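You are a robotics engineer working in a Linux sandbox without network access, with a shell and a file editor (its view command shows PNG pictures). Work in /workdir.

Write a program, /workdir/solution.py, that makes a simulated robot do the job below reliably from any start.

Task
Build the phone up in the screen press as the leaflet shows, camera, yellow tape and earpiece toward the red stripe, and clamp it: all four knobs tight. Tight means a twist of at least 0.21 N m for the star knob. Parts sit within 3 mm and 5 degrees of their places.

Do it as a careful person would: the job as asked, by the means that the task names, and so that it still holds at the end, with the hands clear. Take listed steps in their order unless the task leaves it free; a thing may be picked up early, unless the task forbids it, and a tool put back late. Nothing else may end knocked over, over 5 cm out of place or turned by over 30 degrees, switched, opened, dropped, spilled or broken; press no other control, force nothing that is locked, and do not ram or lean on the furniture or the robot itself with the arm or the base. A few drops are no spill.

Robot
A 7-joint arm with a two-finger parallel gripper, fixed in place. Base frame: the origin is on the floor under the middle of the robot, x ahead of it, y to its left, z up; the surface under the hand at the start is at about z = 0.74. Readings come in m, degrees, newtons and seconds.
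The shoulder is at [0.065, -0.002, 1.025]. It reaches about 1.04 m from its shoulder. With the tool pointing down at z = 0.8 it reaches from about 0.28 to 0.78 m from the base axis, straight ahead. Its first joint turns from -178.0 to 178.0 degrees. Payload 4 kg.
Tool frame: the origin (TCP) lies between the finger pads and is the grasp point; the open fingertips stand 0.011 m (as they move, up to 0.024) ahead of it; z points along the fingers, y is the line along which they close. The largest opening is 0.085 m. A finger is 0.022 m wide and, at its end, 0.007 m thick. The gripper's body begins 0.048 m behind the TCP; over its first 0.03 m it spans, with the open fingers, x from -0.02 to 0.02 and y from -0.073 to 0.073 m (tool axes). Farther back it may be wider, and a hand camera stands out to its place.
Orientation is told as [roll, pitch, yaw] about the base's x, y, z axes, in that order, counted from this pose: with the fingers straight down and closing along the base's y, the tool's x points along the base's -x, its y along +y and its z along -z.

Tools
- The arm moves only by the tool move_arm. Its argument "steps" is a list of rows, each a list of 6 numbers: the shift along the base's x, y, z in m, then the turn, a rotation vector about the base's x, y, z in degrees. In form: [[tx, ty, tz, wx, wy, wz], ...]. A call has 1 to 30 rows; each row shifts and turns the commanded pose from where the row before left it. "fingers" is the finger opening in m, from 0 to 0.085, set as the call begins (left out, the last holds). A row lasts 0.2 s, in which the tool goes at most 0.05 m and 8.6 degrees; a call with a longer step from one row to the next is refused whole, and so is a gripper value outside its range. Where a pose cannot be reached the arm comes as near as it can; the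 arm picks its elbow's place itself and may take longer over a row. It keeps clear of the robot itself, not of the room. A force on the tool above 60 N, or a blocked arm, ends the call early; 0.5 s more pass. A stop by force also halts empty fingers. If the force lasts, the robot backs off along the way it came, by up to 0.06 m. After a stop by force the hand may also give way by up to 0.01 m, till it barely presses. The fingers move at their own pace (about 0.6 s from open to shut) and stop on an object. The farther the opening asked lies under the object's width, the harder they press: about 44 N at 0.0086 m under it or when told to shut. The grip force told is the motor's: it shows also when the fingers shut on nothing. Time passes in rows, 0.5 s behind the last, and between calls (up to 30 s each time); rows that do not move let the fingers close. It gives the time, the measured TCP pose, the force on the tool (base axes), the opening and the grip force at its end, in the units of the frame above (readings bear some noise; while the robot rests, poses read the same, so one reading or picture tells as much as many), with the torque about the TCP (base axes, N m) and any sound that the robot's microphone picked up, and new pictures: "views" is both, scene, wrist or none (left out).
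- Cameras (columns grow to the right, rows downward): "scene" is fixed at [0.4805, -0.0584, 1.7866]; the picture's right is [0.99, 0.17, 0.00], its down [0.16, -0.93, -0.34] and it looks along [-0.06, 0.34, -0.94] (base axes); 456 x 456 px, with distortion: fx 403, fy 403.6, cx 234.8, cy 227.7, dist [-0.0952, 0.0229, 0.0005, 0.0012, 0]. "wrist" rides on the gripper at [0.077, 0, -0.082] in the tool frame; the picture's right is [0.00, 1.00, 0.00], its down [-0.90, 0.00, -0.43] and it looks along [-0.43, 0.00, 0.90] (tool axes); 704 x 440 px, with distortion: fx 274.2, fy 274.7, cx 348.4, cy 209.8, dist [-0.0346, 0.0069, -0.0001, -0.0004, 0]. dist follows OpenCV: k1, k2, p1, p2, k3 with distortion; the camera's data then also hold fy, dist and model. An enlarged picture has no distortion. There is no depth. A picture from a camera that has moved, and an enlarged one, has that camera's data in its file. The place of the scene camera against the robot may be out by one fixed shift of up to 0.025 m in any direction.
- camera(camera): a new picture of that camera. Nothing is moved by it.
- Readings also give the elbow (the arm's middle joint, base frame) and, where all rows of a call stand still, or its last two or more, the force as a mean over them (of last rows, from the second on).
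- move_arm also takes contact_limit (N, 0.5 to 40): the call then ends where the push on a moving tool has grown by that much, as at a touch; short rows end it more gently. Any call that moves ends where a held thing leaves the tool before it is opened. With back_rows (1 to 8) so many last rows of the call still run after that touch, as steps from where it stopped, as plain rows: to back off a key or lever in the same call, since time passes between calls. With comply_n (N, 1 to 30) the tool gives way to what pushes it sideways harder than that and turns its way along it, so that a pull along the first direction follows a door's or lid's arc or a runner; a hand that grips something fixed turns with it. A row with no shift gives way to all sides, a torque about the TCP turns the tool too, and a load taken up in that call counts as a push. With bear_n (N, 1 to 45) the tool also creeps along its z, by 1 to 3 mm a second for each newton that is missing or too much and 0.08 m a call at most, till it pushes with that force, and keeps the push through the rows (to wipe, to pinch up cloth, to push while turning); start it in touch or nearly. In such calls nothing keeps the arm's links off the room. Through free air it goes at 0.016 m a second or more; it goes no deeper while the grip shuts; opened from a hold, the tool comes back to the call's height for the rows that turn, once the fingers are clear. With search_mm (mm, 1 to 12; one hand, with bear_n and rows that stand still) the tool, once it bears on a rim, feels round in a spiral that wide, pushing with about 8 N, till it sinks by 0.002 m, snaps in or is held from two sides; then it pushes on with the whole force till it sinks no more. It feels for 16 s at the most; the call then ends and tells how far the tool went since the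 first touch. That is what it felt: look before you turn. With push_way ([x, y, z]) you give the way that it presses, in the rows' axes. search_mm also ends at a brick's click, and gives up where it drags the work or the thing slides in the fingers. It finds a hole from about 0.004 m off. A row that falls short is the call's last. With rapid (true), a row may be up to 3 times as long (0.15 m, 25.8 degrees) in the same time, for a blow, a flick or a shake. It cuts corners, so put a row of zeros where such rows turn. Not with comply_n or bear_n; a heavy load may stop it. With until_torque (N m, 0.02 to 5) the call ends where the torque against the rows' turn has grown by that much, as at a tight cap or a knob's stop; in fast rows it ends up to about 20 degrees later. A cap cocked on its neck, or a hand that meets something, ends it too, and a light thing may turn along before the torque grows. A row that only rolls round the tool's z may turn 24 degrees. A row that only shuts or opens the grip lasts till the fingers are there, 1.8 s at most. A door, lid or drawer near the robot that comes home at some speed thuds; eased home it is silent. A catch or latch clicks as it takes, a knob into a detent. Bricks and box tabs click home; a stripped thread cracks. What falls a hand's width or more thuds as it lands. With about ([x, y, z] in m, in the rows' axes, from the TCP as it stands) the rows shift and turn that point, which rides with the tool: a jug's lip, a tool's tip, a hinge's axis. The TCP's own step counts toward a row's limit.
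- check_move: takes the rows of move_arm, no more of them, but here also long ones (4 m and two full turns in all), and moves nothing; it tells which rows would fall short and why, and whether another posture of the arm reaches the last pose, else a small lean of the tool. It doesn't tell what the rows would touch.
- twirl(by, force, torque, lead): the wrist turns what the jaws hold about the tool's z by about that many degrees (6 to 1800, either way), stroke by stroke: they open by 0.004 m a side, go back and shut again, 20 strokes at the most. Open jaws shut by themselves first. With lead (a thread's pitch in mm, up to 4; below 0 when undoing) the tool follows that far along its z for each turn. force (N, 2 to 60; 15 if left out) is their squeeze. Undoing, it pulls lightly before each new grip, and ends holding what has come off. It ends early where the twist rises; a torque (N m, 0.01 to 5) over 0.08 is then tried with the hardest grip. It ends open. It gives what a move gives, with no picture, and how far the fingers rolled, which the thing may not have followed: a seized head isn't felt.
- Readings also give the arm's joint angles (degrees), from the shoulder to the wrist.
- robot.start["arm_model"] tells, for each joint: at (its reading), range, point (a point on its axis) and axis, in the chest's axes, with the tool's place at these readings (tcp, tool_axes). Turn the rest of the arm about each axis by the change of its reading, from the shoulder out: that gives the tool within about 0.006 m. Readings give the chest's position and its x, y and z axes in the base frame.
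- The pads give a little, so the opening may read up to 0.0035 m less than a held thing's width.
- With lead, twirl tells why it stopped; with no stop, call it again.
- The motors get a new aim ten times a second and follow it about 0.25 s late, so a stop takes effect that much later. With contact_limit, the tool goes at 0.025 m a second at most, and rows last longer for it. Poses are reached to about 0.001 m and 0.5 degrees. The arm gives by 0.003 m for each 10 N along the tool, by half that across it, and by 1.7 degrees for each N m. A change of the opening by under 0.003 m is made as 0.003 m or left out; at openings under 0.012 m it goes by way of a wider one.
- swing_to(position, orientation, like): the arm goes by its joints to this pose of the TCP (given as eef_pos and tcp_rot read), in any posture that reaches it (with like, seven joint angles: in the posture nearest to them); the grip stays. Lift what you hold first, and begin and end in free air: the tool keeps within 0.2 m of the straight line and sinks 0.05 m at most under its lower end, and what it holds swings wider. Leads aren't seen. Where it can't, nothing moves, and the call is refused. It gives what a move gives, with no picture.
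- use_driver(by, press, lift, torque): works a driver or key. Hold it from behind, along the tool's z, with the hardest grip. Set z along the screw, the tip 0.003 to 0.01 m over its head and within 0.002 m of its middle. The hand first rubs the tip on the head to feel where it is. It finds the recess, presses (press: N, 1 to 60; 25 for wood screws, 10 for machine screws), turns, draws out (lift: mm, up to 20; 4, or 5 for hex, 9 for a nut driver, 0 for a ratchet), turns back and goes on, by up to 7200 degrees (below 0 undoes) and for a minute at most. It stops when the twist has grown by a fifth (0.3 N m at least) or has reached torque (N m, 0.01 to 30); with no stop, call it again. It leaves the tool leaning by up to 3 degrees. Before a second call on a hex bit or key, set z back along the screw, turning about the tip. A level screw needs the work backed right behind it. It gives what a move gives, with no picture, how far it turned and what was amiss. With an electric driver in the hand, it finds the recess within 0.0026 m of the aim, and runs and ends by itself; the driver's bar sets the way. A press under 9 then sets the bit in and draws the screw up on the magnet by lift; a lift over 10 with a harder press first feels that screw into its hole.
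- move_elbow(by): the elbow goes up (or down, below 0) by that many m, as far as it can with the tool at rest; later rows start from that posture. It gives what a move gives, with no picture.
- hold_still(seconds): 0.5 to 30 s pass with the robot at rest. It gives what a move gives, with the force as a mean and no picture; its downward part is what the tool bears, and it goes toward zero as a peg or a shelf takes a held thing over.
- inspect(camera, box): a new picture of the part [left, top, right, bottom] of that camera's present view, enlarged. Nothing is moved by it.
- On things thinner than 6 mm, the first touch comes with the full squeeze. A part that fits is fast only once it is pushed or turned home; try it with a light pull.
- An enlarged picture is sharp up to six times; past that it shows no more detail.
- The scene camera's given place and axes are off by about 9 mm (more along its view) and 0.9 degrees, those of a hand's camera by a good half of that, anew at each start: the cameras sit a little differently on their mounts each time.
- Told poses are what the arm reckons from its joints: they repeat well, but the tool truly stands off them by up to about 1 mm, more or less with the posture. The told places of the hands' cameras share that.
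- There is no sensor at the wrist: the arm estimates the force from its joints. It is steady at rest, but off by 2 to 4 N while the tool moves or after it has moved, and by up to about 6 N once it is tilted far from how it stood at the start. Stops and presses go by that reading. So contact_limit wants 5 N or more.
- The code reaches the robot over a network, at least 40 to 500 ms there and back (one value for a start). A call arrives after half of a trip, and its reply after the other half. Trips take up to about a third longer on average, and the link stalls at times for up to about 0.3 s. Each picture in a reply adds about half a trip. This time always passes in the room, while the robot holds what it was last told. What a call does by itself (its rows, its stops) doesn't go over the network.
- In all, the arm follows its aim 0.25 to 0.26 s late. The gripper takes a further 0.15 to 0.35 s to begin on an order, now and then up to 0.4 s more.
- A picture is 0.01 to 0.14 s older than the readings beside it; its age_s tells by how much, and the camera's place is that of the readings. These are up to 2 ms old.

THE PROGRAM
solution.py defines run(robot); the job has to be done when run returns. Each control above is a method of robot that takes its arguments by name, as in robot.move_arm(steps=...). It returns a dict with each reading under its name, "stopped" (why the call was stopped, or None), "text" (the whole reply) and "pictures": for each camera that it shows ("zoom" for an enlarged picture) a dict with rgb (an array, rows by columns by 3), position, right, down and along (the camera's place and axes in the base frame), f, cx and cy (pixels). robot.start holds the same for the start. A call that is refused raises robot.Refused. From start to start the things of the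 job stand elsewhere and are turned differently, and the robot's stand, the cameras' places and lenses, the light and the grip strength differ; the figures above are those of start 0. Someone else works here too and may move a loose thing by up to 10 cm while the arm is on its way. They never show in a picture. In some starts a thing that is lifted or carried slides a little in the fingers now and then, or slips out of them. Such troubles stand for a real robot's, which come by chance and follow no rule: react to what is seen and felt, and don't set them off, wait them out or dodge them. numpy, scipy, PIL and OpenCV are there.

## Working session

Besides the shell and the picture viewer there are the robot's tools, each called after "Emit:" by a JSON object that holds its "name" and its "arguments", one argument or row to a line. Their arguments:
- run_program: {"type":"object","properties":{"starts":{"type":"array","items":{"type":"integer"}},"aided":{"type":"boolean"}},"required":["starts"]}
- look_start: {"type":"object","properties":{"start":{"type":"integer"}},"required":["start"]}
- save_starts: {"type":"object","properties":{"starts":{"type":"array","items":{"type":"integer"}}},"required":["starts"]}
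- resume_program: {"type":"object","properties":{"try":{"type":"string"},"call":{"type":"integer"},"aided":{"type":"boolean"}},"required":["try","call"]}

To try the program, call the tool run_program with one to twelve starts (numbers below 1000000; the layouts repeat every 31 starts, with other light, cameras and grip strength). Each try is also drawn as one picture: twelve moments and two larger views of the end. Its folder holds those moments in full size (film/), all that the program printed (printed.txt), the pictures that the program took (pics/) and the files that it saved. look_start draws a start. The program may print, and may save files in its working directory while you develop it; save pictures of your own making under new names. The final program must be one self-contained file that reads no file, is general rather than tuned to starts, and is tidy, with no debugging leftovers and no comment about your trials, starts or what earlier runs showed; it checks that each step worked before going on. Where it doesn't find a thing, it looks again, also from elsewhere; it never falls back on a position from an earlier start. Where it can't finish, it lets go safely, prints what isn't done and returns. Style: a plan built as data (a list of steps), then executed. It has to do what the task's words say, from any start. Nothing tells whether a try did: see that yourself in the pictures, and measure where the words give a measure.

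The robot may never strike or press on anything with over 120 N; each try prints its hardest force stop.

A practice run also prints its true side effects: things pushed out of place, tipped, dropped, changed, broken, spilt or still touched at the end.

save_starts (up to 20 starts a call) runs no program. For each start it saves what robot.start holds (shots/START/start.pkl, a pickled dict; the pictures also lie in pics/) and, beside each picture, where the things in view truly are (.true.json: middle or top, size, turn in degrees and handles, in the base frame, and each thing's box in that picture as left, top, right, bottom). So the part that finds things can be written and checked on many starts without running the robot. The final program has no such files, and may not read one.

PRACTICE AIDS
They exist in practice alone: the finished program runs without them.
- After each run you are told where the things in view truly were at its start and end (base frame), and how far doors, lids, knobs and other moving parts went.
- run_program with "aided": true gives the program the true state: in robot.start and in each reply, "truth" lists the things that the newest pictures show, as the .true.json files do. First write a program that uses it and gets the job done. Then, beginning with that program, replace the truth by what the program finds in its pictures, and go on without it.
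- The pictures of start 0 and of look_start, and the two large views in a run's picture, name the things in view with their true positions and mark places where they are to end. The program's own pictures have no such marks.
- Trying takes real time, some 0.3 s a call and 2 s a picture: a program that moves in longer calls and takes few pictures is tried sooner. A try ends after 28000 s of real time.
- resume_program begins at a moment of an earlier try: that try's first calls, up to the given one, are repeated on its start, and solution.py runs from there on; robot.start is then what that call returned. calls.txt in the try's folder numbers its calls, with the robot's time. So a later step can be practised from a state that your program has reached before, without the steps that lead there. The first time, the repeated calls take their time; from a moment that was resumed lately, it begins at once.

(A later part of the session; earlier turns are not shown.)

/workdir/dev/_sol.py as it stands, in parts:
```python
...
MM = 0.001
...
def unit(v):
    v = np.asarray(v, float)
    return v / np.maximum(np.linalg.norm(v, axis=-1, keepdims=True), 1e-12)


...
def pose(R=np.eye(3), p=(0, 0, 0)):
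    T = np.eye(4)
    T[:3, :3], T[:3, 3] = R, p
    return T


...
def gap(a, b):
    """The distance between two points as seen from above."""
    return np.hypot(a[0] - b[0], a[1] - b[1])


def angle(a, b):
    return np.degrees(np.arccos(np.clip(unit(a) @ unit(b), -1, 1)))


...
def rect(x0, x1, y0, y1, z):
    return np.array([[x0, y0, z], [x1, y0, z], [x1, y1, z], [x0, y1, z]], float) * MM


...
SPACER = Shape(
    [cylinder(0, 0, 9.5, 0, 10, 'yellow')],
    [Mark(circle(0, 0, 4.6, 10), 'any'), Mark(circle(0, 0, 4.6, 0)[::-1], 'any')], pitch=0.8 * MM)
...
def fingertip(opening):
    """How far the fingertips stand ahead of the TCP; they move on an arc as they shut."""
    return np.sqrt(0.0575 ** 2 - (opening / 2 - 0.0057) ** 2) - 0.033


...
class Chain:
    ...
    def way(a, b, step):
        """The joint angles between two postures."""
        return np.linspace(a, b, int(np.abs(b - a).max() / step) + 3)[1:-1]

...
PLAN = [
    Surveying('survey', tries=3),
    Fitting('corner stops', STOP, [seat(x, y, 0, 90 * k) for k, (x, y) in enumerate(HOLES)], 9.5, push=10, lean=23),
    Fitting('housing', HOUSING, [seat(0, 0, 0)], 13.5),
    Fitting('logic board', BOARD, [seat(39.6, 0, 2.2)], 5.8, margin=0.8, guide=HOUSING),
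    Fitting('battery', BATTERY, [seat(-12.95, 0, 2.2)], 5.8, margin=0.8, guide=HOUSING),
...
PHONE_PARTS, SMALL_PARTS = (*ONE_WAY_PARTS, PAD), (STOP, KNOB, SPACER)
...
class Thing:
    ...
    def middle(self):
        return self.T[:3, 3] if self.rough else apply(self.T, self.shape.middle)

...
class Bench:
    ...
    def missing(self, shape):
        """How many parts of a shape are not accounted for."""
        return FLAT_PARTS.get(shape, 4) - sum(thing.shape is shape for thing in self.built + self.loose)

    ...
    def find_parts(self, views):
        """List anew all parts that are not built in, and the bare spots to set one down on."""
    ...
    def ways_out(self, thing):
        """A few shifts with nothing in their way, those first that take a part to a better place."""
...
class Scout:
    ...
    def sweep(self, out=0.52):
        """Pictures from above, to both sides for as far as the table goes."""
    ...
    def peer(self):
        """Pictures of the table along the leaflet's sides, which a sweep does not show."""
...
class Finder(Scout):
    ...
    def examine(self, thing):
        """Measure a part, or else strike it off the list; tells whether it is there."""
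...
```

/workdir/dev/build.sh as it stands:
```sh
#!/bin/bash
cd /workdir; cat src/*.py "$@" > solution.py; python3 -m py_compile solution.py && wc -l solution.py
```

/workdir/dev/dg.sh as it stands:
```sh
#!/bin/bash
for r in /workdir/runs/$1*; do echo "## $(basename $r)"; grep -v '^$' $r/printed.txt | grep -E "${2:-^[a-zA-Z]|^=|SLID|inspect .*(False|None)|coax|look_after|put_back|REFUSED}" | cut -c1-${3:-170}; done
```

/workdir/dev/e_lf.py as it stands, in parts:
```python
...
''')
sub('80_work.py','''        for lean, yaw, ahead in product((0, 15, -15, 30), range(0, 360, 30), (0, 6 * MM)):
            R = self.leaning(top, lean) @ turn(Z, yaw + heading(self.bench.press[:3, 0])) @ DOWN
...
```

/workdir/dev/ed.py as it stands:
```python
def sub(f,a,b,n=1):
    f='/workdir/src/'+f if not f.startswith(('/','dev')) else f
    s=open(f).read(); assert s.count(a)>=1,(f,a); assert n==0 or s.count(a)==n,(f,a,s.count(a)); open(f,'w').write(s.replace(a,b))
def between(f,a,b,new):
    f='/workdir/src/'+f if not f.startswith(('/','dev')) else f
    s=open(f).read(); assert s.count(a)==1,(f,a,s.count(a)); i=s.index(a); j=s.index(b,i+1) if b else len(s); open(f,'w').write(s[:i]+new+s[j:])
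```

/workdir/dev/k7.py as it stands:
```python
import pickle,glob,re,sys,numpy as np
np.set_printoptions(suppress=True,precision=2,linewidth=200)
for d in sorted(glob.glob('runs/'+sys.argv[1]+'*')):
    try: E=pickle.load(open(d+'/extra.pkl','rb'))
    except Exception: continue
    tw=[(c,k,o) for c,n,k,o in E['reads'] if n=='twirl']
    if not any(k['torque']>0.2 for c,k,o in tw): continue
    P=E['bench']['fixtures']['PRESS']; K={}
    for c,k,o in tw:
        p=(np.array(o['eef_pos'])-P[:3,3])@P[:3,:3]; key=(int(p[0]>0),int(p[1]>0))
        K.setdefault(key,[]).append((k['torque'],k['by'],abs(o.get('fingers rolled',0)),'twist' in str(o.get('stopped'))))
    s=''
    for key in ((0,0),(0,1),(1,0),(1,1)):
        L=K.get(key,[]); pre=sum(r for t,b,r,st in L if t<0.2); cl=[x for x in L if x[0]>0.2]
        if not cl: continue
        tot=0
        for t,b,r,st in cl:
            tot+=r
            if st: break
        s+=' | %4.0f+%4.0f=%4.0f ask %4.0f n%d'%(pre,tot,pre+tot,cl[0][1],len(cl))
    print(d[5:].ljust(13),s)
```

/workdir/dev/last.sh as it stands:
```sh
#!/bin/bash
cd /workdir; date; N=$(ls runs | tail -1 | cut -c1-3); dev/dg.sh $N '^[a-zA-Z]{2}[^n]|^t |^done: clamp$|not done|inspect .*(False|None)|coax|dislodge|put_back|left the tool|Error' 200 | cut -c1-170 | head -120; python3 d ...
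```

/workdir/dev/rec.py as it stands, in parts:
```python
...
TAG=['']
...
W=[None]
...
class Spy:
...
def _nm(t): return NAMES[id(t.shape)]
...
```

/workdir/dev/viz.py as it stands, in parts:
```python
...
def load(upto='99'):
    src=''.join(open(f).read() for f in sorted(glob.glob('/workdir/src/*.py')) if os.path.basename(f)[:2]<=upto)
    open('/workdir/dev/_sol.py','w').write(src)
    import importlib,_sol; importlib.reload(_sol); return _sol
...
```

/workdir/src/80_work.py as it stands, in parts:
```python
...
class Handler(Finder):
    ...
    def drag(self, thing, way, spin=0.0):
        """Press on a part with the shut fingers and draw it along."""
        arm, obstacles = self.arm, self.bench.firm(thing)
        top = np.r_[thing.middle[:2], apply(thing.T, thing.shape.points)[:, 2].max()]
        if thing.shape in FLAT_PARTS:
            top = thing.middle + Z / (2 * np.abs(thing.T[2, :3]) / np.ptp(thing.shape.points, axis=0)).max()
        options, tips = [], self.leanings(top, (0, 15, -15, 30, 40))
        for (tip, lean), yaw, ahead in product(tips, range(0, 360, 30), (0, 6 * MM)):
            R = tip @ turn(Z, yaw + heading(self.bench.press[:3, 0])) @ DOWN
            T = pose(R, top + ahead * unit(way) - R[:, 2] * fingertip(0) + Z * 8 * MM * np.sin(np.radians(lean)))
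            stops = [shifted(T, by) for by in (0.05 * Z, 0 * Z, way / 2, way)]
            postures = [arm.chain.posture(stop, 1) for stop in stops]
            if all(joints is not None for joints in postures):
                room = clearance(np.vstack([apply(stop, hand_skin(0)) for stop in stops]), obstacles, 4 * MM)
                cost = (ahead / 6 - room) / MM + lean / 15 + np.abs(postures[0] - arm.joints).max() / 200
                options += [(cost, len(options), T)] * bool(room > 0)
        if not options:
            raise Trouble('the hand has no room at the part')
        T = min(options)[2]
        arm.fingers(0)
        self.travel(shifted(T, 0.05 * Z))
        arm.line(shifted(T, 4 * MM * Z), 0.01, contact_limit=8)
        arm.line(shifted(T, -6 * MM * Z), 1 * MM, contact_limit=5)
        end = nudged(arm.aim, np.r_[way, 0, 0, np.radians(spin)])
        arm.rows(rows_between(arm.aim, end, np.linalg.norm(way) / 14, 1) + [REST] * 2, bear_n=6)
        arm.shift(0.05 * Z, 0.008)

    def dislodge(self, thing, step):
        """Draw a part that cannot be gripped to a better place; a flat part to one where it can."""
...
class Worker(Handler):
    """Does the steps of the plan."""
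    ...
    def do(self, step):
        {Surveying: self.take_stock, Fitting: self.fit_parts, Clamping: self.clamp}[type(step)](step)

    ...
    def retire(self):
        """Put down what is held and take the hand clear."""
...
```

Emit:
{"name": "run_program", "arguments": {
  "starts": [59,90,121,1107,1108,1109,1110]
}}

```text
start 59: the program ran to its end; ended at 2740 s after 1262 calls; force stops 0; side effects: none; picture: runs/075_start59/film.png
truly, at the start (base frame, m): gold phone housing middle [0.43, 0.227, 0.76], turned -84.0 degrees; blue logic board middle [0.445, 0.376, 0.758], turned -84.0 degrees; flat phone battery middle [0.554, 0.387, 0.758], turned -84.0 degrees; new phone screen middle [0.519, 0.236, 0.758], turned -84.0 degrees; orange pressure pad middle [0.609, 0.245, 0.76], turned -84.0 degrees; blue corner stop middle [0.437, 0.097, 0.751], turned -68.0 degrees; blue corner stop middle [0.375, -0.293, 0.751], turned -177.0 degrees; blue corner stop middle [0.567, -0.359, 0.759], turned 107.0 degrees; blue corner stop middle [0.627, -0.521, 0.746], turned 16.0 degrees; clamp bar middle [0.575, -0.207, 0.761], turned -90.0 degrees; clamp bar middle [0.575, -0.263, 0.761], turned -90.0 degrees; yellow spacer middle [0.401, -0.148, 0.745], turned -169.0 degrees; yellow spacer middle [0.438, 0.004, 0.745], turned 161.0 degrees; yellow spacer middle [0.71, -0.288, 0.745], turned 164.0 degrees; yellow spacer middle [0.834, -0.265, 0.745], turned -87.0 degrees; star knob middle [0.425, -0.097, 0.75], turned -102.0 degrees
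truly, at the end (base frame, m): gold phone housing middle [0.54, -0.03, 0.762], turned -90.0 degrees; new phone screen middle [0.54, -0.03, 0.767], turned -90.0 degrees; orange pressure pad middle [0.541, -0.03, 0.774], turned -90.0 degrees; blue corner stop middle [0.512, 0.031, 0.76], turned 90.0 degrees; blue corner stop middle [0.512, -0.091, 0.76], turned -180.0 degrees; blue corner stop middle [0.568, -0.091, 0.76], turned -90.0 degrees; blue corner stop middle [0.568, 0.031, 0.761], turned 0.0 degrees; clamp bar middle [0.54, 0.003, 0.783], turned -90.0 degrees; clamp bar middle [0.54, -0.062, 0.783], turned -90.0 degrees; yellow spacer middle [0.587, 0.003, 0.793], turned 104.0 degrees; yellow spacer middle [0.494, -0.062, 0.793], turned 172.0 degrees; yellow spacer middle [0.588, -0.062, 0.793], turned 74.0 degrees; star knob middle [0.493, 0.002, 0.808], turned -81.0 degrees; star knob middle [0.493, -0.062, 0.808], turned -51.0 degrees; star knob middle [0.587, 0.002, 0.808], turned -46.0 degrees; star knob middle [0.587, -0.062, 0.808], turned -107.0 degrees

start 90: the program ran to its end; ended at 2412 s after 1205 calls; force stops 0; side effects: none; picture: runs/075_start90/film.png
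truly, at the start (base frame, m): gold phone housing middle [0.43, 0.227, 0.76], turned -84.0 degrees; blue logic board middle [0.445, 0.376, 0.758], turned -84.0 degrees; flat phone battery middle [0.554, 0.387, 0.758], turned -84.0 degrees; new phone screen middle [0.519, 0.236, 0.758], turned -84.0 degrees; orange pressure pad middle [0.609, 0.245, 0.76], turned -84.0 degrees; blue corner stop middle [0.437, 0.097, 0.751], turned -68.0 degrees; blue corner stop middle [0.375, -0.293, 0.751], turned -177.0 degrees; blue corner stop middle [0.567, -0.359, 0.759], turned 107.0 degrees; blue corner stop middle [0.627, -0.521, 0.746], turned 16.0 degrees; clamp bar middle [0.575, -0.207, 0.761], turned -90.0 degrees; clamp bar middle [0.575, -0.263, 0.761], turned -90.0 degrees; yellow spacer middle [0.401, -0.148, 0.745], turned -169.0 degrees; yellow spacer middle [0.438, 0.004, 0.745], turned 161.0 degrees; yellow spacer middle [0.71, -0.288, 0.745], turned 164.0 degrees; yellow spacer middle [0.834, -0.265, 0.745], turned -87.0 degrees; star knob middle [0.425, -0.097, 0.75], turned -102.0 degrees
truly, at the end (base frame, m): gold phone housing middle [0.54, -0.03, 0.762], turned -90.0 degrees; new phone screen middle [0.541, -0.03, 0.767], turned -90.0 degrees; orange pressure pad middle [0.54, -0.03, 0.774], turned 90.0 degrees; blue corner stop middle [0.512, 0.031, 0.76], turned 90.0 degrees; blue corner stop middle [0.568, 0.031, 0.761], turned 1.0 degrees; blue corner stop middle [0.512, -0.091, 0.76], turned -180.0 degrees; blue corner stop middle [0.568, -0.091, 0.76], turned -91.0 degrees; clamp bar middle [0.54, 0.003, 0.783], turned -90.0 degrees; clamp bar middle [0.54, -0.062, 0.783], turned -90.0 degrees; yellow spacer middle [0.494, -0.062, 0.793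], turned -33.0 degrees; yellow spacer middle [0.587, -0.062, 0.793], turned -43.0 degrees; yellow spacer middle [0.586, 0.002, 0.793], turned -17.0 degrees; star knob middle [0.587, 0.002, 0.808], turned -167.0 degrees; star knob middle [0.587, -0.062, 0.808], turned 132.0 degrees; star knob middle [0.493, -0.062, 0.808], turned -50.0 degrees; star knob middle [0.493, 0.002, 0.808], turned 10.0 degrees

start 121: the program ran to its end; ended at 2384 s after 1207 calls; force stops 0; side effects: none; picture: runs/075_start121/film.png
truly, at the start (base frame, m): gold phone housing middle [0.43, 0.227, 0.76], turned -84.0 degrees; blue logic board middle [0.445, 0.376, 0.758], turned -84.0 degrees; flat phone battery middle [0.554, 0.387, 0.758], turned -84.0 degrees; new phone screen middle [0.519, 0.236, 0.758], turned -84.0 degrees; orange pressure pad middle [0.609, 0.245, 0.76], turned -84.0 degrees; blue corner stop middle [0.437, 0.097, 0.751], turned -68.0 degrees; blue corner stop middle [0.375, -0.293, 0.751], turned -177.0 degrees; blue corner stop middle [0.567, -0.359, 0.759], turned 107.0 degrees; blue corner stop middle [0.627, -0.521, 0.746], turned 16.0 degrees; clamp bar middle [0.575, -0.207, 0.761], turned -90.0 degrees; clamp bar middle [0.575, -0.263, 0.761], turned -90.0 degrees; yellow spacer middle [0.401, -0.148, 0.745], turned -169.0 degrees; yellow spacer middle [0.438, 0.004, 0.745], turned 161.0 degrees; yellow spacer middle [0.71, -0.288, 0.745], turned 164.0 degrees; yellow spacer middle [0.834, -0.265, 0.745], turned -87.0 degrees; star knob middle [0.425, -0.097, 0.75], turned -102.0 degrees
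truly, at the end (base frame, m): gold phone housing middle [0.54, -0.03, 0.762], turned -90.0 degrees; new phone screen middle [0.54, -0.03, 0.767], turned -90.0 degrees; orange pressure pad middle [0.54, -0.03, 0.774], turned 90.0 degrees; blue corner stop middle [0.512, 0.031, 0.76], turned 90.0 degrees; blue corner stop middle [0.512, -0.091, 0.76], turned 179.0 degrees; blue corner stop middle [0.568, -0.091, 0.76], turned -89.0 degrees; blue corner stop middle [0.568, 0.031, 0.76], turned 0.0 degrees; clamp bar middle [0.54, 0.003, 0.783], turned 90.0 degrees; clamp bar middle [0.54, -0.063, 0.783], turned 90.0 degrees; yellow spacer middle [0.494, -0.062, 0.793], turned -178.0 degrees; yellow spacer middle [0.587, 0.002, 0.793], turned -15.0 degrees; yellow spacer middle [0.587, -0.062, 0.793], turned -50.0 degrees; star knob middle [0.493, 0.002, 0.808], turned 132.0 degrees; star knob middle [0.493, -0.062, 0.808], turned -49.0 degrees; star knob middle [0.587, 0.002, 0.808], turned -108.0 degrees; star knob middle [0.587, -0.062, 0.808], turned -107.0 degrees

start 1107: the program ran to its end; ended at 2608 s after 1226 calls; force stops 0; side effects: none; picture: runs/075_start1107/film.png
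truly, at the start (base frame, m): gold phone housing middle [0.0, 0.604, 0.76], turned -49.0 degrees; blue logic board middle [-0.073, 0.735, 0.758], turned -49.0 degrees; flat phone battery middle [0.01, 0.807, 0.758], turned -49.0 degrees; new phone screen middle [0.068, 0.663, 0.758], turned -49.0 degrees; orange pressure pad middle [0.136, 0.722, 0.76], turned -49.0 degrees; blue corner stop middle [0.314, 0.201, 0.75], turned 106.0 degrees; blue corner stop middle [0.142, 0.473, 0.751], turned -162.0 degrees; blue corner stop middle [0.535, 0.279, 0.759], turned 6.0 degrees; blue corner stop middle [0.343, 0.307, 0.754], turned -163.0 degrees; clamp bar middle [0.412, 0.402, 0.761], turned -45.0 degrees; clamp bar middle [0.451, 0.362, 0.761], turned -45.0 degrees; yellow spacer middle [0.392, 0.459, 0.745], turned 18.0 degrees; yellow spacer middle [0.463, 0.272, 0.753], turned -46.0 degrees; yellow spacer middle [0.585, 0.141, 0.745], turned 40.0 degrees; yellow spacer middle [0.223, 0.347, 0.745], turned 155.0 degrees; star knob middle [0.39, 0.531, 0.75], turned 28.0 degrees
truly, at the end (base frame, m): gold phone housing middle [0.262, 0.502, 0.762], turned -45.0 degrees; new phone screen middle [0.262, 0.502, 0.767], turned -45.0 degrees; orange pressure pad middle [0.262, 0.502, 0.774], turned -45.0 degrees; blue corner stop middle [0.285, 0.439, 0.76], turned -135.0 degrees; blue corner stop middle [0.199, 0.526, 0.76], turned 135.0 degrees; blue corner stop middle [0.325, 0.479, 0.76], turned -45.0 degrees; blue corner stop middle [0.239, 0.565, 0.76], turned 45.0 degrees; clamp bar middle [0.239, 0.525, 0.783], turned -45.0 degrees; clamp bar middle [0.285, 0.479, 0.783], turned -45.0 degrees; yellow spacer middle [0.318, 0.513, 0.793], turned -132.0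 degrees; yellow spacer middle [0.272, 0.559, 0.793], turned -88.0 degrees; star knob middle [0.206, 0.491, 0.808], turned -100.0 degrees; star knob middle [0.318, 0.513, 0.808], turned 86.0 degrees; star knob middle [0.251, 0.446, 0.808], turned 25.0 degrees; star knob middle [0.272, 0.558, 0.808], turned -106.0 degrees; press parts board middle [0.456, 0.286, 0.75], turned -45.0 degrees

start 1108: the program ran to its end; ended at 2821 s after 1356 calls; force stops 0; side effects: none; picture: runs/075_start1108/film.png
truly, at the start (base frame, m): gold phone housing middle [0.188, 0.508, 0.76], turned -36.0 degrees; blue logic board middle [0.086, 0.618, 0.758], turned -36.0 degrees; flat phone battery middle [0.15, 0.707, 0.758], turned -36.0 degrees; new phone screen middle [0.24, 0.581, 0.758], turned -36.0 degrees; orange pressure pad middle [0.293, 0.654, 0.76], turned -36.0 degrees; blue corner stop middle [0.714, 0.125, 0.759], turned 73.0 degrees; blue corner stop middle [0.368, 0.257, 0.751], turned 25.0 degrees; blue corner stop middle [0.586, 0.401, 0.751], turned -169.0 degrees; blue corner stop middle [0.794, 0.273, 0.746], turned 165.0 degrees; clamp bar middle [0.606, 0.297, 0.761], turned -44.0 degrees; clamp bar middle [0.646, 0.258, 0.761], turned -44.0 degrees; yellow spacer middle [0.346, 0.313, 0.745], turned -65.0 degrees; yellow spacer middle [0.618, 0.02, 0.753], turned -110.0 degrees; yellow spacer middle [0.398, 0.303, 0.745], turned -112.0 degrees; yellow spacer middle [0.834, 0.177, 0.753], turned 49.0 degrees; star knob middle [0.543, 0.445, 0.75], turned -89.0 degrees
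truly, at the end (base frame, m): gold phone housing middle [0.439, 0.396, 0.762], turned -45.0 degrees; new phone screen middle [0.439, 0.396, 0.767], turned -45.0 degrees; orange pressure pad middle [0.438, 0.395, 0.774], turned 135.0 degrees; blue corner stop middle [0.461, 0.333, 0.761], turned -135.0 degrees; blue corner stop middle [0.502, 0.372, 0.76], turned -45.0 degrees; blue corner stop middle [0.375, 0.419, 0.76], turned 135.0 degrees; blue corner stop middle [0.415, 0.459, 0.76], turned 45.0 degrees; clamp bar middle [0.416, 0.418, 0.783], turned -45.0 degrees; clamp bar middle [0.461, 0.373, 0.783], turned 135.0 degrees; yellow spacer middle [0.495, 0.407, 0.793], turned 166.0 degrees; yellow spacer middle [0.449, 0.452, 0.793], turned -103.0 degrees; yellow spacer middle [0.428, 0.341, 0.793], turned 103.0 degrees; star knob middle [0.494, 0.406, 0.808], turned 121.0 degrees; star knob middle [0.449, 0.452, 0.808], turned 101.0 degrees; star knob middle [0.383, 0.385, 0.808], turned -9.0 degrees; star knob middle [0.428, 0.34, 0.808], turned -8.0 degrees

start 1109: the program ran to its end; ended at 2537 s after 1229 calls; force stops 0; side effects: none; picture: runs/075_start1109/film.png
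truly, at the start (base frame, m): gold phone housing middle [0.289, 0.486, 0.76], turned -35.0 degrees; blue logic board middle [0.186, 0.594, 0.758], turned -35.0 degrees; flat phone battery middle [0.249, 0.685, 0.758], turned -35.0 degrees; new phone screen middle [0.34, 0.559, 0.758], turned -35.0 degrees; orange pressure pad middle [0.392, 0.633, 0.76], turned -35.0 degrees; blue corner stop middle [0.636, 0.449, 0.751], turned 164.0 degrees; blue corner stop middle [0.897, 0.145, 0.751], turned 137.0 degrees; blue corner stop middle [0.852, 0.07, 0.746], turned -90.0 degrees; blue corner stop middle [0.734, 0.117, 0.759], turned 72.0 degrees; clamp bar middle [0.659, 0.296, 0.761], turned -45.0 degrees; clamp bar middle [0.699, 0.256, 0.761], turned -45.0 degrees; yellow spacer middle [0.462, 0.292, 0.745], turned 166.0 degrees; yellow spacer middle [0.503, 0.255, 0.745], turned 6.0 degrees; yellow spacer middle [0.754, 0.042, 0.753], turned 128.0 degrees; yellow spacer middle [0.689, 0.106, 0.753], turned 73.0 degrees; star knob middle [0.457, 0.227, 0.75], turned -152.0 degrees
truly, at the end (base frame, m): gold phone housing middle [0.51, 0.396, 0.762], turned -45.0 degrees; new phone screen middle [0.509, 0.396, 0.767], turned -45.0 degrees; orange pressure pad middle [0.509, 0.396, 0.774], turned 135.0 degrees; blue corner stop middle [0.532, 0.333, 0.76], turned -135.0 degrees; blue corner stop middle [0.446, 0.419, 0.76], turned 136.0 degrees; blue corner stop middle [0.486, 0.459, 0.76], turned 46.0 degrees; blue corner stop middle [0.572, 0.373, 0.76], turned -45.0 degrees; clamp bar middle [0.486, 0.418, 0.783], turned 135.0 degrees; clamp bar middle [0.533, 0.374, 0.783], turned 135.0 degrees; yellow spacer middle [0.52, 0.452, 0.793], turned -62.0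 degrees; yellow spacer middle [0.499, 0.341, 0.793], turned 144.0 degrees; yellow spacer middle [0.565, 0.407, 0.793], turned 113.0 degrees; star knob middle [0.453, 0.385, 0.808], turned -73.0 degrees; star knob middle [0.499, 0.34, 0.808], turned -72.0 degrees; star knob middle [0.52, 0.452, 0.808], turned 23.0 degrees; star knob middle [0.565, 0.407, 0.808], turned 110.0 degrees

start 1110: the program ran to its end; ended at 2374 s after 1197 calls; force stops 0; side effects: none; picture: runs/075_start1110/film.png
truly, at the start (base frame, m): gold phone housing middle [0.33, 0.522, 0.76], turned -97.0 degrees; blue logic board middle [0.377, 0.665, 0.758], turned -97.0 degrees; flat phone battery middle [0.486, 0.652, 0.758], turned -97.0 degrees; new phone screen middle [0.419, 0.512, 0.758], turned -97.0 degrees; orange pressure pad middle [0.509, 0.501, 0.76], turned -97.0 degrees; blue corner stop middle [0.396, 0.132, 0.746], turned 134.0 degrees; blue corner stop middle [0.288, -0.146, 0.759], turned -73.0 degrees; blue corner stop middle [0.477, -0.022, 0.759], turned -110.0 degrees; blue corner stop middle [0.457, -0.179, 0.751], turned -113.0 degrees; clamp bar middle [0.475, 0.093, 0.761], turned -90.0 degrees; clamp bar middle [0.475, 0.037, 0.761], turned -90.0 degrees; yellow spacer middle [0.549, 0.257, 0.745], turned 26.0 degrees; yellow spacer middle [0.32, 0.304, 0.745], turned -67.0 degrees; yellow spacer middle [0.338, -0.216, 0.745], turned -81.0 degrees; yellow spacer middle [0.283, 0.215, 0.745], turned -68.0 degrees; star knob middle [0.258, -0.067, 0.75], turned 31.0 degrees
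truly, at the end (base frame, m): gold phone housing middle [0.44, 0.27, 0.762], turned -89.0 degrees; new phone screen middle [0.44, 0.27, 0.767], turned -90.0 degrees; orange pressure pad middle [0.44, 0.27, 0.774], turned 91.0 degrees; blue corner stop middle [0.468, 0.209, 0.76], turned -90.0 degrees; blue corner stop middle [0.412, 0.209, 0.76], turned -180.0 degrees; blue corner stop middle [0.412, 0.331, 0.76], turned 90.0 degrees; blue corner stop middle [0.468, 0.331, 0.76], turned 0.0 degrees; clamp bar middle [0.441, 0.302, 0.783], turned -89.0 degrees; clamp bar middle [0.44, 0.238, 0.783], turned -90.0 degrees; yellow spacer middle [0.393, 0.302, 0.793], turned -172.0 degrees; yellow spacer middle [0.487, 0.238, 0.793], turned -49.0 degrees; yellow spacer middle [0.487, 0.302, 0.793], turned -82.0 degrees; yellow spacer middle [0.394, 0.239, 0.793], turned 78.0 degrees; star knob middle [0.393, 0.302, 0.808], turned -91.0 degrees; star knob middle [0.487, 0.238, 0.808], turned 67.0 degrees; star knob middle [0.393, 0.238, 0.808], turned 132.0 degrees
```

```bash
cd /workdir; dev/build.sh; dev/last.sh
```

```text
2573 solution.py
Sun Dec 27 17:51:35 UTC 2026
## 075_start1107
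corner stops: the part is not where it was; trying again
 dislodge #485 p126 
done: clamp
t 2607.7 real 1092.7362344264984 cpu 120.52976852
## 075_start1108
done: clamp
t 2820.9 real 1219.9538791179657 cpu 138.267051325
## 075_start1109
done: clamp
t 2536.7 real 1116.9810848236084 cpu 131.576685318
## 075_start1110
done: clamp
t 2373.6 real 1066.241527557373 cpu 115.91209795
## 075_start121
spacers: no clear way for the arm; trying again
 dislodge #835 p234 
done: clamp
t 2384.0 real 1062.4973068237305 cpu 126.003112314
## 075_start59
corner stops: the part is not where it was; trying again
done: clamp
t 2740.1 real 1123.0741789340973 cpu 123.209385713
## 075_start90
star knobs: the fingers met something on their way to the part; trying again
done: clamp
t 2411.8 real 1050.2752556800842 cpu 121.213127216
075_start1107  |  920+ 903=1823 ask  806 n3 |  910+ 903=1813 ask  816 n3 |  922+ 885=1807 ask  804 n3 |  920+ 887=1807 ask  806 n3
075_start1108  |  920+ 919=1839 ask  806 n5 |  900+ 907=1807 ask  826 n5 |  922+ 901=1823 ask  804 n5 |  910+ 903=1813 ask  816 n5
075_start1109  |  910+1095=2005 ask  953 n4 |  900+ 897=1797 ask  826 n4 |  920+ 887=1807 ask  806 n4 |  900+ 907=1807 ask  826 n4
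075_start1110  |  920+ 893=1813 ask  806 n3 |  910+ 897=1807 ask  816 n3 |  922+ 885=1807 ask  804 n3 |  922+ 901=1823 ask  804 n3
075_start121   |  922+ 885=1807 ask  804 n3 |  920+ 887=1807 ask  806 n3 |  922+ 885=1807 ask  804 n3 |  920+ 893=1813 ask  806 n3
075_start59    |  922+ 885=1807 ask  804 n3 |  920+ 893=1813 ask  806 n3 |  922+ 885=1807 ask  804 n3 |  920+ 893=1813 ask  806 n3
075_start90    |  922+ 885=1807 ask  804 n3 |  920+ 887=1807 ask  806 n3 |  922+ 885=1807 ask  804 n3 |  920+ 893=1813 ask  806 n3
```

```bash
cd /workdir; for r in 90 121 1107 59; do echo "## $r"; grep -v '^$' runs/075_start$r/printed.txt | grep -vE 'sight|settle|lower|measure|twirl' | grep -E -B5 -A5 'trying again|dislodge' | cut -c1-230; done
```

```text
## 90
 let_go #887 [ 32.6 -46.4  29.8] yaw 89.6 tilt 0.3 F [0.8, 1.2, 0.6]
 inspect #899 p250 True
done: spacers
 examine_small #906 p253 KNOB True [ 635.8 -127.1  740.3] yaw 60.9 tilt 0.0
 choose #906 p253 w28+12 0>0 seat
star knobs: the fingers met something on their way to the part; trying again
 examine_small #924 p257 KNOB True [424.9 -96.9 740.3] yaw 17.1 tilt 0.0
 choose #924 p257 w28+12 0>0 seat
 regard #935 p259 0.83 [-0.14  0.26  0.   -0.01  0.09  0.4 ]
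 pick #937 p259 op 28.3 grip 38
 regard #941 p260 0.81 [ 0.03  0.03  0.   -0.    0.01  0.18]
## 121
 regard #785 p223 0.92 [ 0.13 -0.08 -0.    0.    0.03  0.  ]
 let_go #785 [-31.4 -46.8  30.2] yaw -120.0 tilt 0.2 F [-1.3, -1.2, 1.7]
 inspect #797 p227 True
 examine_small #809 p230 SPACER True [ 836.1 -264.8  740.7] yaw -83.2 tilt 0.0
 choose #809 p230 w19+12 40>20 down [ 498.4 -340.8  752.2] yaw -79.1 tilt 21.1
spacers: no clear way for the arm; trying again
 examine_small #822 p233 SPACER True [ 835.8 -264.9  740.7] yaw 177.1 tilt 0.0
 choose #822 p233 none
   #828 move_arm {'bear_n': 6} -> None [ 818.1 -289.3  765.7] F [-0.2, 7.1, 10.0] M [0.29, -0.24, 0.04] op 0.0  
 look_after #835 p234 
 dislodge #835 p234 
 examine_small #844 p237 SPACER True [ 838.9 -264.7  740.7] yaw -127.6 tilt 0.0
 choose #844 p237 w19+12 50>33 down [ 499.3 -341.3  751.6] yaw -109.5 tilt 17.6
 regard #856 p239 0.70 [ 0.02  0.38  0.03  0.   -0.03  0.  ]
 pick #858 p239 op 18.7 grip 28
 regard #862 p240 0.94 [-0.05  0.06 -0.03 -0.    0.06  0.02]
## 1107
 regard #132 p36 0.65 [ 0.26 -0.11 -0.09  0.   -0.01  0.01]
 let_go #132 [-65.3  32.7   0.8] yaw -89.8 tilt 0.1 F [-1.2, -0.4, 2.9]
 inspect #145 p40 True
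 examine_small #152 p43 STOP True [538.5 283.4 757.9] yaw -173.7 tilt 0.0
 choose #152 p43 w21+12 0>0 seat
corner stops: the part is not where it was; trying again
 examine_small #162 p45 STOP False [538.5 283.4 757.9] yaw -173.7 tilt 0.0
 examine_small #169 p48 STOP True [601.3 269.4 761.1] yaw 169.7 tilt 90.0
 choose #169 p48 w30+12 10>34 down [599.8  14.2 749.9] yaw 34.6 tilt 46.1
 regard #180 p50 SLID 0.71 [ 0.36 -0.21 -1.2  -0.04  1.55 -0.24]
 pick #182 p50 op 29.2 grip 17
--
 choose #478 p126 none
 choose #478 p126 w50+4 15>15 seat
   #483 move_arm {'contact_limit': 5} -> stopped in row 10: the force on the tool changed by as much as was asked; the commanded pose now lies on the row's line, as far along as the tool got [  7.  796.  785.5] F [-1.2, -0.5, 0.1]
   #484 move_arm {'bear_n': 6} -> None [  3.9 793.4 785.5] F [0.0, 0.7, 6.3] M [0.06, -0.42, 0.09] op 0.0  
 look_after #485 p126 
 dislodge #485 p126 
 examine_flat #494 p129 BATTERY True [  5.  800.3 756.3] yaw -49.3 tilt 0.0 0.92
 choose #494 p129 w50+4 15>15 seat
 regard #506 p131 0.97 [-0.1   0.04  0.02  0.04 -0.01  0.1 ]
 pick #508 p131 op 50.4 grip 26
 regard #512 p132 0.95 [ 0.06 -0.   -0.02  0.01 -0.01  0.05]
## 59
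 regard #228 p60 0.66 [ 0.36 -0.31 -0.13  0.01 -0.    0.07]
 let_go #228 [-64.8  32.1  -0.3] yaw -90.0 tilt 0.2 F [-1.0, -0.6, 3.0]
 inspect #240 p64 True
 examine_small #247 p67 STOP True [ 370.9 -296.5  749.8] yaw 2.8 tilt 0.0
 choose #247 p67 w21+12 15>15 seat
corner stops: the part is not where it was; trying again
 examine_small #257 p69 STOP False [ 370.9 -296.5  749.8] yaw 2.8 tilt 0.0
 examine_small #264 p72 STOP True [ 359.4 -261.8  746.3] yaw -2.6 tilt 90.0
 choose #264 p72 w23+12 0>3 down [ 501.9 -384.8  755.1] yaw 139.2 tilt 93.4
 regard #275 p74 0.88 [ 0.53  0.87  0.   -0.01  0.03 -0.01]
 pick #277 p74 op 22.9 grip 42
```

```bash
cd /workdir; cat > dev/rd.py <<'E'
import sys,pickle,glob,numpy as np
np.set_printoptions(suppress=True,precision=1,linewidth=200)
E=pickle.load(open(sorted(glob.glob('runs/'+sys.argv[1]+'*'))[0]+'/extra.pkl','rb'))
for c,n,k,o in E['reads']:
    if int(sys.argv[2])<=c<=int(sys.argv[3]) and 'eef_pos' in o:
        st=np.array(k.get('steps',[[0]*6])); print(c,n,{a:(np.round(b,3) if a!='like' else np.round(b)) for a,b in k.items() if a!='steps'},len(st),st.sum(0)*[1e3,1e3,1e3,1,1,1],'->',np.array(o['eef_pos'])*1e3,np.array(o['tcp_rot']),o['wrist_force'],o.get('stopped'),np.array(o['joint angles']) if n=='swing_to' else '')
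E
python3 dev/rd.py 075_start90 907 917; python3 dev/rd.py 075_start121 823 830
```

```text
907 move_arm {'fingers': np.float64(0.04)} 2 [0. 0. 0. 0. 0. 0.] -> [ 634.4 -116.8  815.6] [ -0.2  -0.1 147.6] [1.3, -0.5, -1.1] None 
908 move_arm {} 1 [0. 0. 0. 0. 0. 0.] -> [ 634.4 -116.8  815.6] [ -0.2  -0.1 147.6] [1.1, -0.6, -0.9] None 
909 swing_to {'position': array([ 0.6, -0.1,  0.8]), 'orientation': array([ -0.,  -0., -89.]), 'like': array([-12.,  51.,   0.,  72.,  -0.,  57., 103.])} 1 [0. 0. 0. 0. 0. 0.] -> [ 636.3 -126.4  806.5] [  0.1  -0.1 -89. ] [1.4, 0.1, -0.5] None [-13.2  51.1  -1.5  72.4   1.5  56.4 102.4]
910 hold_still {'seconds': np.float64(0.6)} 1 [0. 0. 0. 0. 0. 0.] -> [ 636.2 -126.5  806.4] [  0.1  -0.1 -89.1] [1.4, 0.1, -0.6] None 
912 move_arm {'contact_limit': np.int64(10)} 4 [  0.3   0.1 -25.   -0.   -0.   -0.1] -> [ 636.7 -126.7  781.5] [  0.1  -0.1 -89.1] [2.4, 0.5, 1.5] None 
913 move_arm {'contact_limit': np.int64(8)} 6 [  0.  -0. -10.  -0.   0.  -0.] -> [ 636.6 -126.6  774.1] [ -0.1  -0.1 -89.1] [0.3, -1.6, 5.0] None 
914 move_arm {} 2 [-0.  0. 35. -0.  0. -0.] -> [ 636.8 -127.8  806.9] [  0.1  -0.2 -89.1] [1.7, -0.9, 0.3] None 
915 swing_to {'position': array([ 0.4, -0.1,  0.8]), 'orientation': array([ -0. ,  -0. , -54.3]), 'like': array([-16.,  26.,   0., 115.,  -0.,  39., 141.])} 1 [0. 0. 0. 0. 0. 0.] -> [ 429.6 -104.2  846.2] [  0.2  -0.2 -54.2] [1.3, -2.3, 0.0] None [-17.5  26.4  -2.1 115.    1.5  38.3 140.2]
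916 swing_to {'position': array([ 0.4, -0.1,  0.8]), 'orientation': array([ -0. ,  -0. , -54.3]), 'like': array([-16.,  30.,   0., 117.,  -0.,  33., 141.])} 1 [0. 0. 0. 0. 0. 0.] -> [ 429.9 -104.3  815.2] [  0.   -0.1 -54.2] [1.4, -0.1, 0.2] None [-17.5  30.4  -2.2 116.5   2.   33.1 139.7]
917 move_arm {'fingers': np.float64(0.085)} 2 [0. 0. 0. 0. 0. 0.] -> [ 429.9 -104.3  815.5] [  0.1  -0.1 -54.2] [1.1, -0.4, 0.2] None 
823 move_arm {'fingers': np.float64(0.0)} 2 [0. 0. 0. 0. 0. 0.] -> [ 789.5 -294.8  833.6] [-26.9  -7.8  99.3] [-1.1, -0.6, -2.4] None 
824 move_arm {} 1 [0. 0. 0. 0. 0. 0.] -> [ 789.5 -294.8  833.6] [-26.9  -7.8  99.3] [-1.1, -0.6, -2.3] None 
825 swing_to {'position': array([ 0.8, -0.3,  0.8]), 'orientation': array([-21.8, -40.1,  57.8]), 'like': array([-34.,  68.,   0.,  48., -52.,  51., -67.])} 1 [0. 0. 0. 0. 0. 0.] -> [ 816.3 -277.2  823.7] [-21.7 -40.3  57.8] [-1.1, 1.0, -0.6] None [-34.   68.3  -0.6  47.7 -51.2  50.9 -67.3]
826 move_arm {'contact_limit': np.int64(8)} 6 [  0.   0. -46.   0.   0.   0.] -> [ 817.2 -277.5  777.2] [-21.8 -40.3  57.9] [-1.3, -0.6, 0.0] None 
827 move_arm {'contact_limit': np.int64(5)} 12 [  0.   0. -10.   0.   0.   0.] -> [ 816.9 -277.8  770.1] [-22.1 -40.3  58. ] [-0.7, 0.4, 2.3] None 
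828 move_arm {'bear_n': np.int64(6)} 17 [-14.  -24.2   0.    0.    0.    0. ] -> [ 818.1 -289.3  765.7] [-22.3 -41.1  58.7] [-0.2, 7.1, 10.0] None 
829 move_arm {} 8 [ 0.  0. 50.  0.  0.  0.] -> [ 814.6 -295.9  805.1] [-21.9 -40.   57.9] [-1.8, 0.6, -2.8] None 
830 swing_to {'position': array([ 0.8, -0.3,  0.9]), 'orientation': array([-19.7,   3.4,  78.6]), 'like': array([-23.,  58.,   0.,  44.,  -1.,  58., -78.])} 1 [0. 0. 0. 0. 0. 0.] -> [ 770.7 -294.4  892.9] [-19.6   3.5  78.6] [-1.4, 0.2, -2.3] None [-22.6  57.9   0.8  43.9  -1.5  58.3 -77.4]
```

```bash
cd /workdir/dev; python3 - <<'E'
from ed import *
sub('80_work.py','''            T = pose(R, top + ahead * unit(way) - R[:, 2] * fingertip(0) + Z * 8 * MM * np.sin(np.radians(lean)))
''','''            corners = rect(-11, 11, -7.5, 7.5, fingertip(0) / MM) @ R.T
            T = pose(R, top + ahead * unit(way) - corners[corners[:, 2] < corners[:, 2].min() + 2 * MM].mean(0))
''')
E
cat > t10.py <<'E'
_W=Worker.__init__
def _init(self,robot):
    _W(self,robot); W[0]=self
Worker.__init__=_init
_le=Worker.leanings; FORCE=[None]
def _leanings(self,p,leans):
    r=_le(self,p,leans)
    if FORCE[0] is not None and TAG[0]=='dislodge' and len(leans)==5: r=[x for x in r if x[1]>=FORCE[0]-0.1 and (FORCE[0]>15 or x[1]<16)]
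    return r
Worker.leanings=_leanings
def run(robot):
    w=Worker(Spy(robot)); w.do(PLAN[0]); b=w.bench
    if b.missing(SPACER)>0: b.find_parts(w.sweep()+w.peer())
    todo=sorted([t for t in b.loose if t.shape in SMALL_PARTS],key=lambda t:-gap(t.middle,b.shoulder))[:8]
    for k,t in enumerate(todo):
        t=min((x for x in b.loose if x.shape is t.shape),key=lambda x:gap(x.middle,t.middle))
        try:
            if not w.examine(t): continue
            FORCE[0]=(40,30,15)[k%3] if k else None; a=t.middle.copy(); way=b.ways_out(t)[0]; T0=t.T.copy()
            w.dislodge(t,next(s for s in PLAN[1:-1] if s.shape is t.shape)); FORCE[0],f=None,FORCE[0]
            t=min((x for x in b.loose if x.shape is t.shape),key=lambda x:gap(x.middle,a+way)); w.examine(t)
            print('RESULT',_nm(t),'up',T0[2,:3].round(1),'rs %.2f'%gap(a,b.shoulder),'lean',f,'want',way[:2]*1e3,'got',(t.middle-a)[:2]*1e3,'along %.0f'%((t.middle-a)@unit(way)*1e3),'tilt %.0f'%angle(t.T[2,:3],T0[2,:3]))
        except Trouble as e: print('RESULT trouble',e)
    w.retire(); print('\n'*3000)
E
cd ..; awk 'length>120' src/*.py; dev/build.sh dev/rec.py dev/t10.py
```

```text
2667 solution.py
```

Emit:
{"name": "run_program", "arguments": {
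  "starts": [121,60,9,11]
}}

```text
start 121: the program ran to its end; ended at 439 s after 227 calls; force stops 0; side effects: none; picture: runs/076_start121/film.png
truly, at the start (base frame, m): gold phone housing middle [0.43, 0.227, 0.76], turned -84.0 degrees; blue logic board middle [0.445, 0.376, 0.758], turned -84.0 degrees; flat phone battery middle [0.554, 0.387, 0.758], turned -84.0 degrees; new phone screen middle [0.519, 0.236, 0.758], turned -84.0 degrees; orange pressure pad middle [0.609, 0.245, 0.76], turned -84.0 degrees; blue corner stop middle [0.437, 0.097, 0.751], turned -68.0 degrees; blue corner stop middle [0.375, -0.293, 0.751], turned -177.0 degrees; blue corner stop middle [0.567, -0.359, 0.759], turned 107.0 degrees; blue corner stop middle [0.627, -0.521, 0.746], turned 16.0 degrees; clamp bar middle [0.575, -0.207, 0.761], turned -90.0 degrees; clamp bar middle [0.575, -0.263, 0.761], turned -90.0 degrees; yellow spacer middle [0.401, -0.148, 0.745], turned -169.0 degrees; yellow spacer middle [0.438, 0.004, 0.745], turned 161.0 degrees; yellow spacer middle [0.71, -0.288, 0.745], turned 164.0 degrees; yellow spacer middle [0.834, -0.265, 0.745], turned -87.0 degrees; star knob middle [0.425, -0.097, 0.75], turned -102.0 degrees
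truly, at the end (base frame, m): gold phone housing middle [0.43, 0.227, 0.76], turned -84.0 degrees; blue logic board middle [0.445, 0.376, 0.758], turned -84.0 degrees; flat phone battery middle [0.554, 0.387, 0.758], turned -84.0 degrees; new phone screen middle [0.519, 0.236, 0.758], turned -84.0 degrees; orange pressure pad middle [0.609, 0.245, 0.76], turned -84.0 degrees; blue corner stop middle [0.437, 0.097, 0.751], turned -68.0 degrees; blue corner stop middle [0.375, -0.293, 0.751], turned -177.0 degrees; blue corner stop middle [0.567, -0.359, 0.759], turned 107.0 degrees; blue corner stop middle [0.63, -0.519, 0.746], turned -42.0 degrees; clamp bar middle [0.575, -0.207, 0.761], turned -90.0 degrees; clamp bar middle [0.575, -0.263, 0.761], turned -90.0 degrees; yellow spacer middle [0.401, -0.148, 0.745], turned -169.0 degrees; yellow spacer middle [0.438, 0.004, 0.745], turned 161.0 degrees; yellow spacer middle [0.739, -0.296, 0.745], turned 164.0 degrees; yellow spacer middle [0.831, -0.284, 0.745], turned -87.0 degrees; star knob middle [0.425, -0.097, 0.75], turned -102.0 degrees

start 60: the program ran to its end; ended at 482 s after 201 calls; force stops 0; side effects: none; picture: runs/076_start60/film.png
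truly, at the start (base frame, m): gold phone housing middle [0.193, 0.537, 0.76], turned -45.0 degrees; blue logic board middle [0.11, 0.662, 0.758], turned -45.0 degrees; flat phone battery middle [0.188, 0.74, 0.758], turned -45.0 degrees; new phone screen middle [0.256, 0.601, 0.758], turned -45.0 degrees; orange pressure pad middle [0.32, 0.664, 0.76], turned -45.0 degrees; blue corner stop middle [0.537, 0.322, 0.751], turned -152.0 degrees; blue corner stop middle [0.369, 0.382, 0.751], turned 54.0 degrees; blue corner stop middle [0.545, 0.088, 0.746], turned -44.0 degrees; blue corner stop middle [0.465, 0.27, 0.748], turned 68.0 degrees; clamp bar middle [0.624, 0.331, 0.761], turned -45.0 degrees; clamp bar middle [0.663, 0.291, 0.761], turned -45.0 degrees; yellow spacer middle [0.801, 0.264, 0.753], turned 24.0 degrees; yellow spacer middle [0.736, 0.145, 0.753], turned 10.0 degrees; yellow spacer middle [0.655, 0.211, 0.753], turned -133.0 degrees; yellow spacer middle [0.712, 0.01, 0.745], turned 137.0 degrees; star knob middle [0.571, 0.482, 0.75], turned -163.0 degrees
truly, at the end (base frame, m): gold phone housing middle [0.193, 0.537, 0.76], turned -45.0 degrees; blue logic board middle [0.11, 0.662, 0.758], turned -45.0 degrees; flat phone battery middle [0.188, 0.74, 0.758], turned -45.0 degrees; new phone screen middle [0.256, 0.601, 0.758], turned -45.0 degrees; orange pressure pad middle [0.32, 0.664, 0.76], turned -45.0 degrees; blue corner stop middle [0.537, 0.322, 0.751], turned -152.0 degrees; blue corner stop middle [0.369, 0.382, 0.751], turned 54.0 degrees; blue corner stop middle [0.545, 0.088, 0.746], turned -44.0 degrees; blue corner stop middle [0.465, 0.27, 0.748], turned 68.0 degrees; clamp bar middle [0.624, 0.331, 0.761],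 turned -45.0 degrees; clamp bar middle [0.663, 0.291, 0.761], turned -45.0 degrees; yellow spacer middle [0.778, 0.25, 0.753], turned 24.0 degrees; yellow spacer middle [0.738, 0.172, 0.753], turned 10.0 degrees; yellow spacer middle [0.655, 0.211, 0.753], turned -133.0 degrees; yellow spacer middle [0.712, 0.01, 0.745], turned 137.0 degrees; star knob middle [0.579, 0.511, 0.75], turned -163.0 degrees

start 9: the program ran to its end; ended at 398 s after 199 calls; force stops 0; side effects: none; picture: runs/076_start9/film.png
truly, at the start (base frame, m): gold phone housing middle [0.241, 0.506, 0.76], turned -48.0 degrees; blue logic board middle [0.166, 0.635, 0.758], turned -48.0 degrees; flat phone battery middle [0.247, 0.709, 0.758], turned -48.0 degrees; new phone screen middle [0.308, 0.566, 0.758], turned -48.0 degrees; orange pressure pad middle [0.375, 0.626, 0.76], turned -48.0 degrees; blue corner stop middle [0.594, 0.354, 0.751], turned 91.0 degrees; blue corner stop middle [0.661, 0.423, 0.751], turned -13.0 degrees; blue corner stop middle [0.871, 0.193, 0.746], turned -84.0 degrees; blue corner stop middle [0.658, 0.147, 0.759], turned 24.0 degrees; clamp bar middle [0.624, 0.331, 0.761], turned -45.0 degrees; clamp bar middle [0.663, 0.291, 0.761], turned -45.0 degrees; yellow spacer middle [0.776, 0.084, 0.745], turned -154.0 degrees; yellow spacer middle [0.356, 0.365, 0.745], turned -111.0 degrees; yellow spacer middle [0.732, 0.199, 0.753], turned 16.0 degrees; yellow spacer middle [0.56, 0.505, 0.745], turned -86.0 degrees; star knob middle [0.557, 0.257, 0.758], turned 127.0 degrees
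truly, at the end (base frame, m): gold phone housing middle [0.241, 0.506, 0.76], turned -48.0 degrees; blue logic board middle [0.166, 0.635, 0.758], turned -48.0 degrees; flat phone battery middle [0.247, 0.709, 0.758], turned -48.0 degrees; new phone screen middle [0.308, 0.566, 0.758], turned -48.0 degrees; orange pressure pad middle [0.375, 0.626, 0.76], turned -48.0 degrees; blue corner stop middle [0.594, 0.354, 0.751], turned 91.0 degrees; blue corner stop middle [0.657, 0.427, 0.748], turned -14.0 degrees; blue corner stop middle [0.871, 0.193, 0.746], turned -84.0 degrees; blue corner stop middle [0.658, 0.147, 0.759], turned 24.0 degrees; clamp bar middle [0.624, 0.331, 0.761], turned -45.0 degrees; clamp bar middle [0.663, 0.291, 0.761], turned -45.0 degrees; yellow spacer middle [0.793, 0.062, 0.745], turned -153.0 degrees; yellow spacer middle [0.356, 0.365, 0.745], turned -111.0 degrees; yellow spacer middle [0.732, 0.199, 0.753], turned 16.0 degrees; yellow spacer middle [0.562, 0.534, 0.745], turned -86.0 degrees; star knob middle [0.557, 0.257, 0.758], turned 127.0 degrees

start 11: the program ran to its end; ended at 386 s after 176 calls; force stops 0; side effects: none; picture: runs/076_start11/film.png
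truly, at the start (base frame, m): gold phone housing middle [0.245, 0.451, 0.76], turned -48.0 degrees; blue logic board middle [0.169, 0.58, 0.758], turned -48.0 degrees; flat phone battery middle [0.251, 0.654, 0.758], turned -48.0 degrees; new phone screen middle [0.312, 0.511, 0.758], turned -48.0 degrees; orange pressure pad middle [0.379, 0.571, 0.76], turned -48.0 degrees; blue corner stop middle [0.888, 0.038, 0.751], turned 170.0 degrees; blue corner stop middle [0.456, 0.24, 0.751], turned -13.0 degrees; blue corner stop middle [0.588, 0.14, 0.754], turned 171.0 degrees; blue corner stop middle [0.709, -0.09, 0.749], turned -67.0 degrees; clamp bar middle [0.659, 0.225, 0.761], turned -45.0 degrees; clamp bar middle [0.699, 0.185, 0.761], turned -45.0 degrees; yellow spacer middle [0.621, 0.378, 0.745], turned 3.0 degrees; yellow spacer middle [0.826, 0.126, 0.753], turned -29.0 degrees; yellow spacer middle [0.602, 0.239, 0.747], turned 170.0 degrees; yellow spacer middle [0.748, 0.16, 0.753], turned 146.0 degrees; star knob middle [0.656, 0.092, 0.758], turned 102.0 degrees
truly, at the end (base frame, m): gold phone housing middle [0.245, 0.451, 0.76], turned -48.0 degrees; blue logic board middle [0.169, 0.58, 0.758], turned -48.0 degrees; flat phone battery middle [0.251, 0.654, 0.758], turned -48.0 degrees; new phone screen middle [0.312, 0.511, 0.758], turned -48.0 degrees; orange pressure pad middle [0.379, 0.571, 0.76], turned -48.0 degrees; blue corner stop middle [0.888, 0.035, 0.748], turned 161.0 degrees; blue corner stop middle [0.456, 0.24, 0.751], turned -13.0 degrees; blue corner stop middle [0.588, 0.14, 0.754], turned 171.0 degrees; blue corner stop middle [0.709, -0.09, 0.749], turned -67.0 degrees; clamp bar middle [0.659, 0.225, 0.761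], turned -45.0 degrees; clamp bar middle [0.699, 0.185, 0.761], turned -45.0 degrees; yellow spacer middle [0.641, 0.397, 0.745], turned 3.0 degrees; yellow spacer middle [0.819, 0.099, 0.753], turned -29.0 degrees; yellow spacer middle [0.602, 0.239, 0.747], turned 170.0 degrees; yellow spacer middle [0.748, 0.16, 0.753], turned 146.0 degrees; star knob middle [0.656, 0.092, 0.758], turned 102.0 degrees
```

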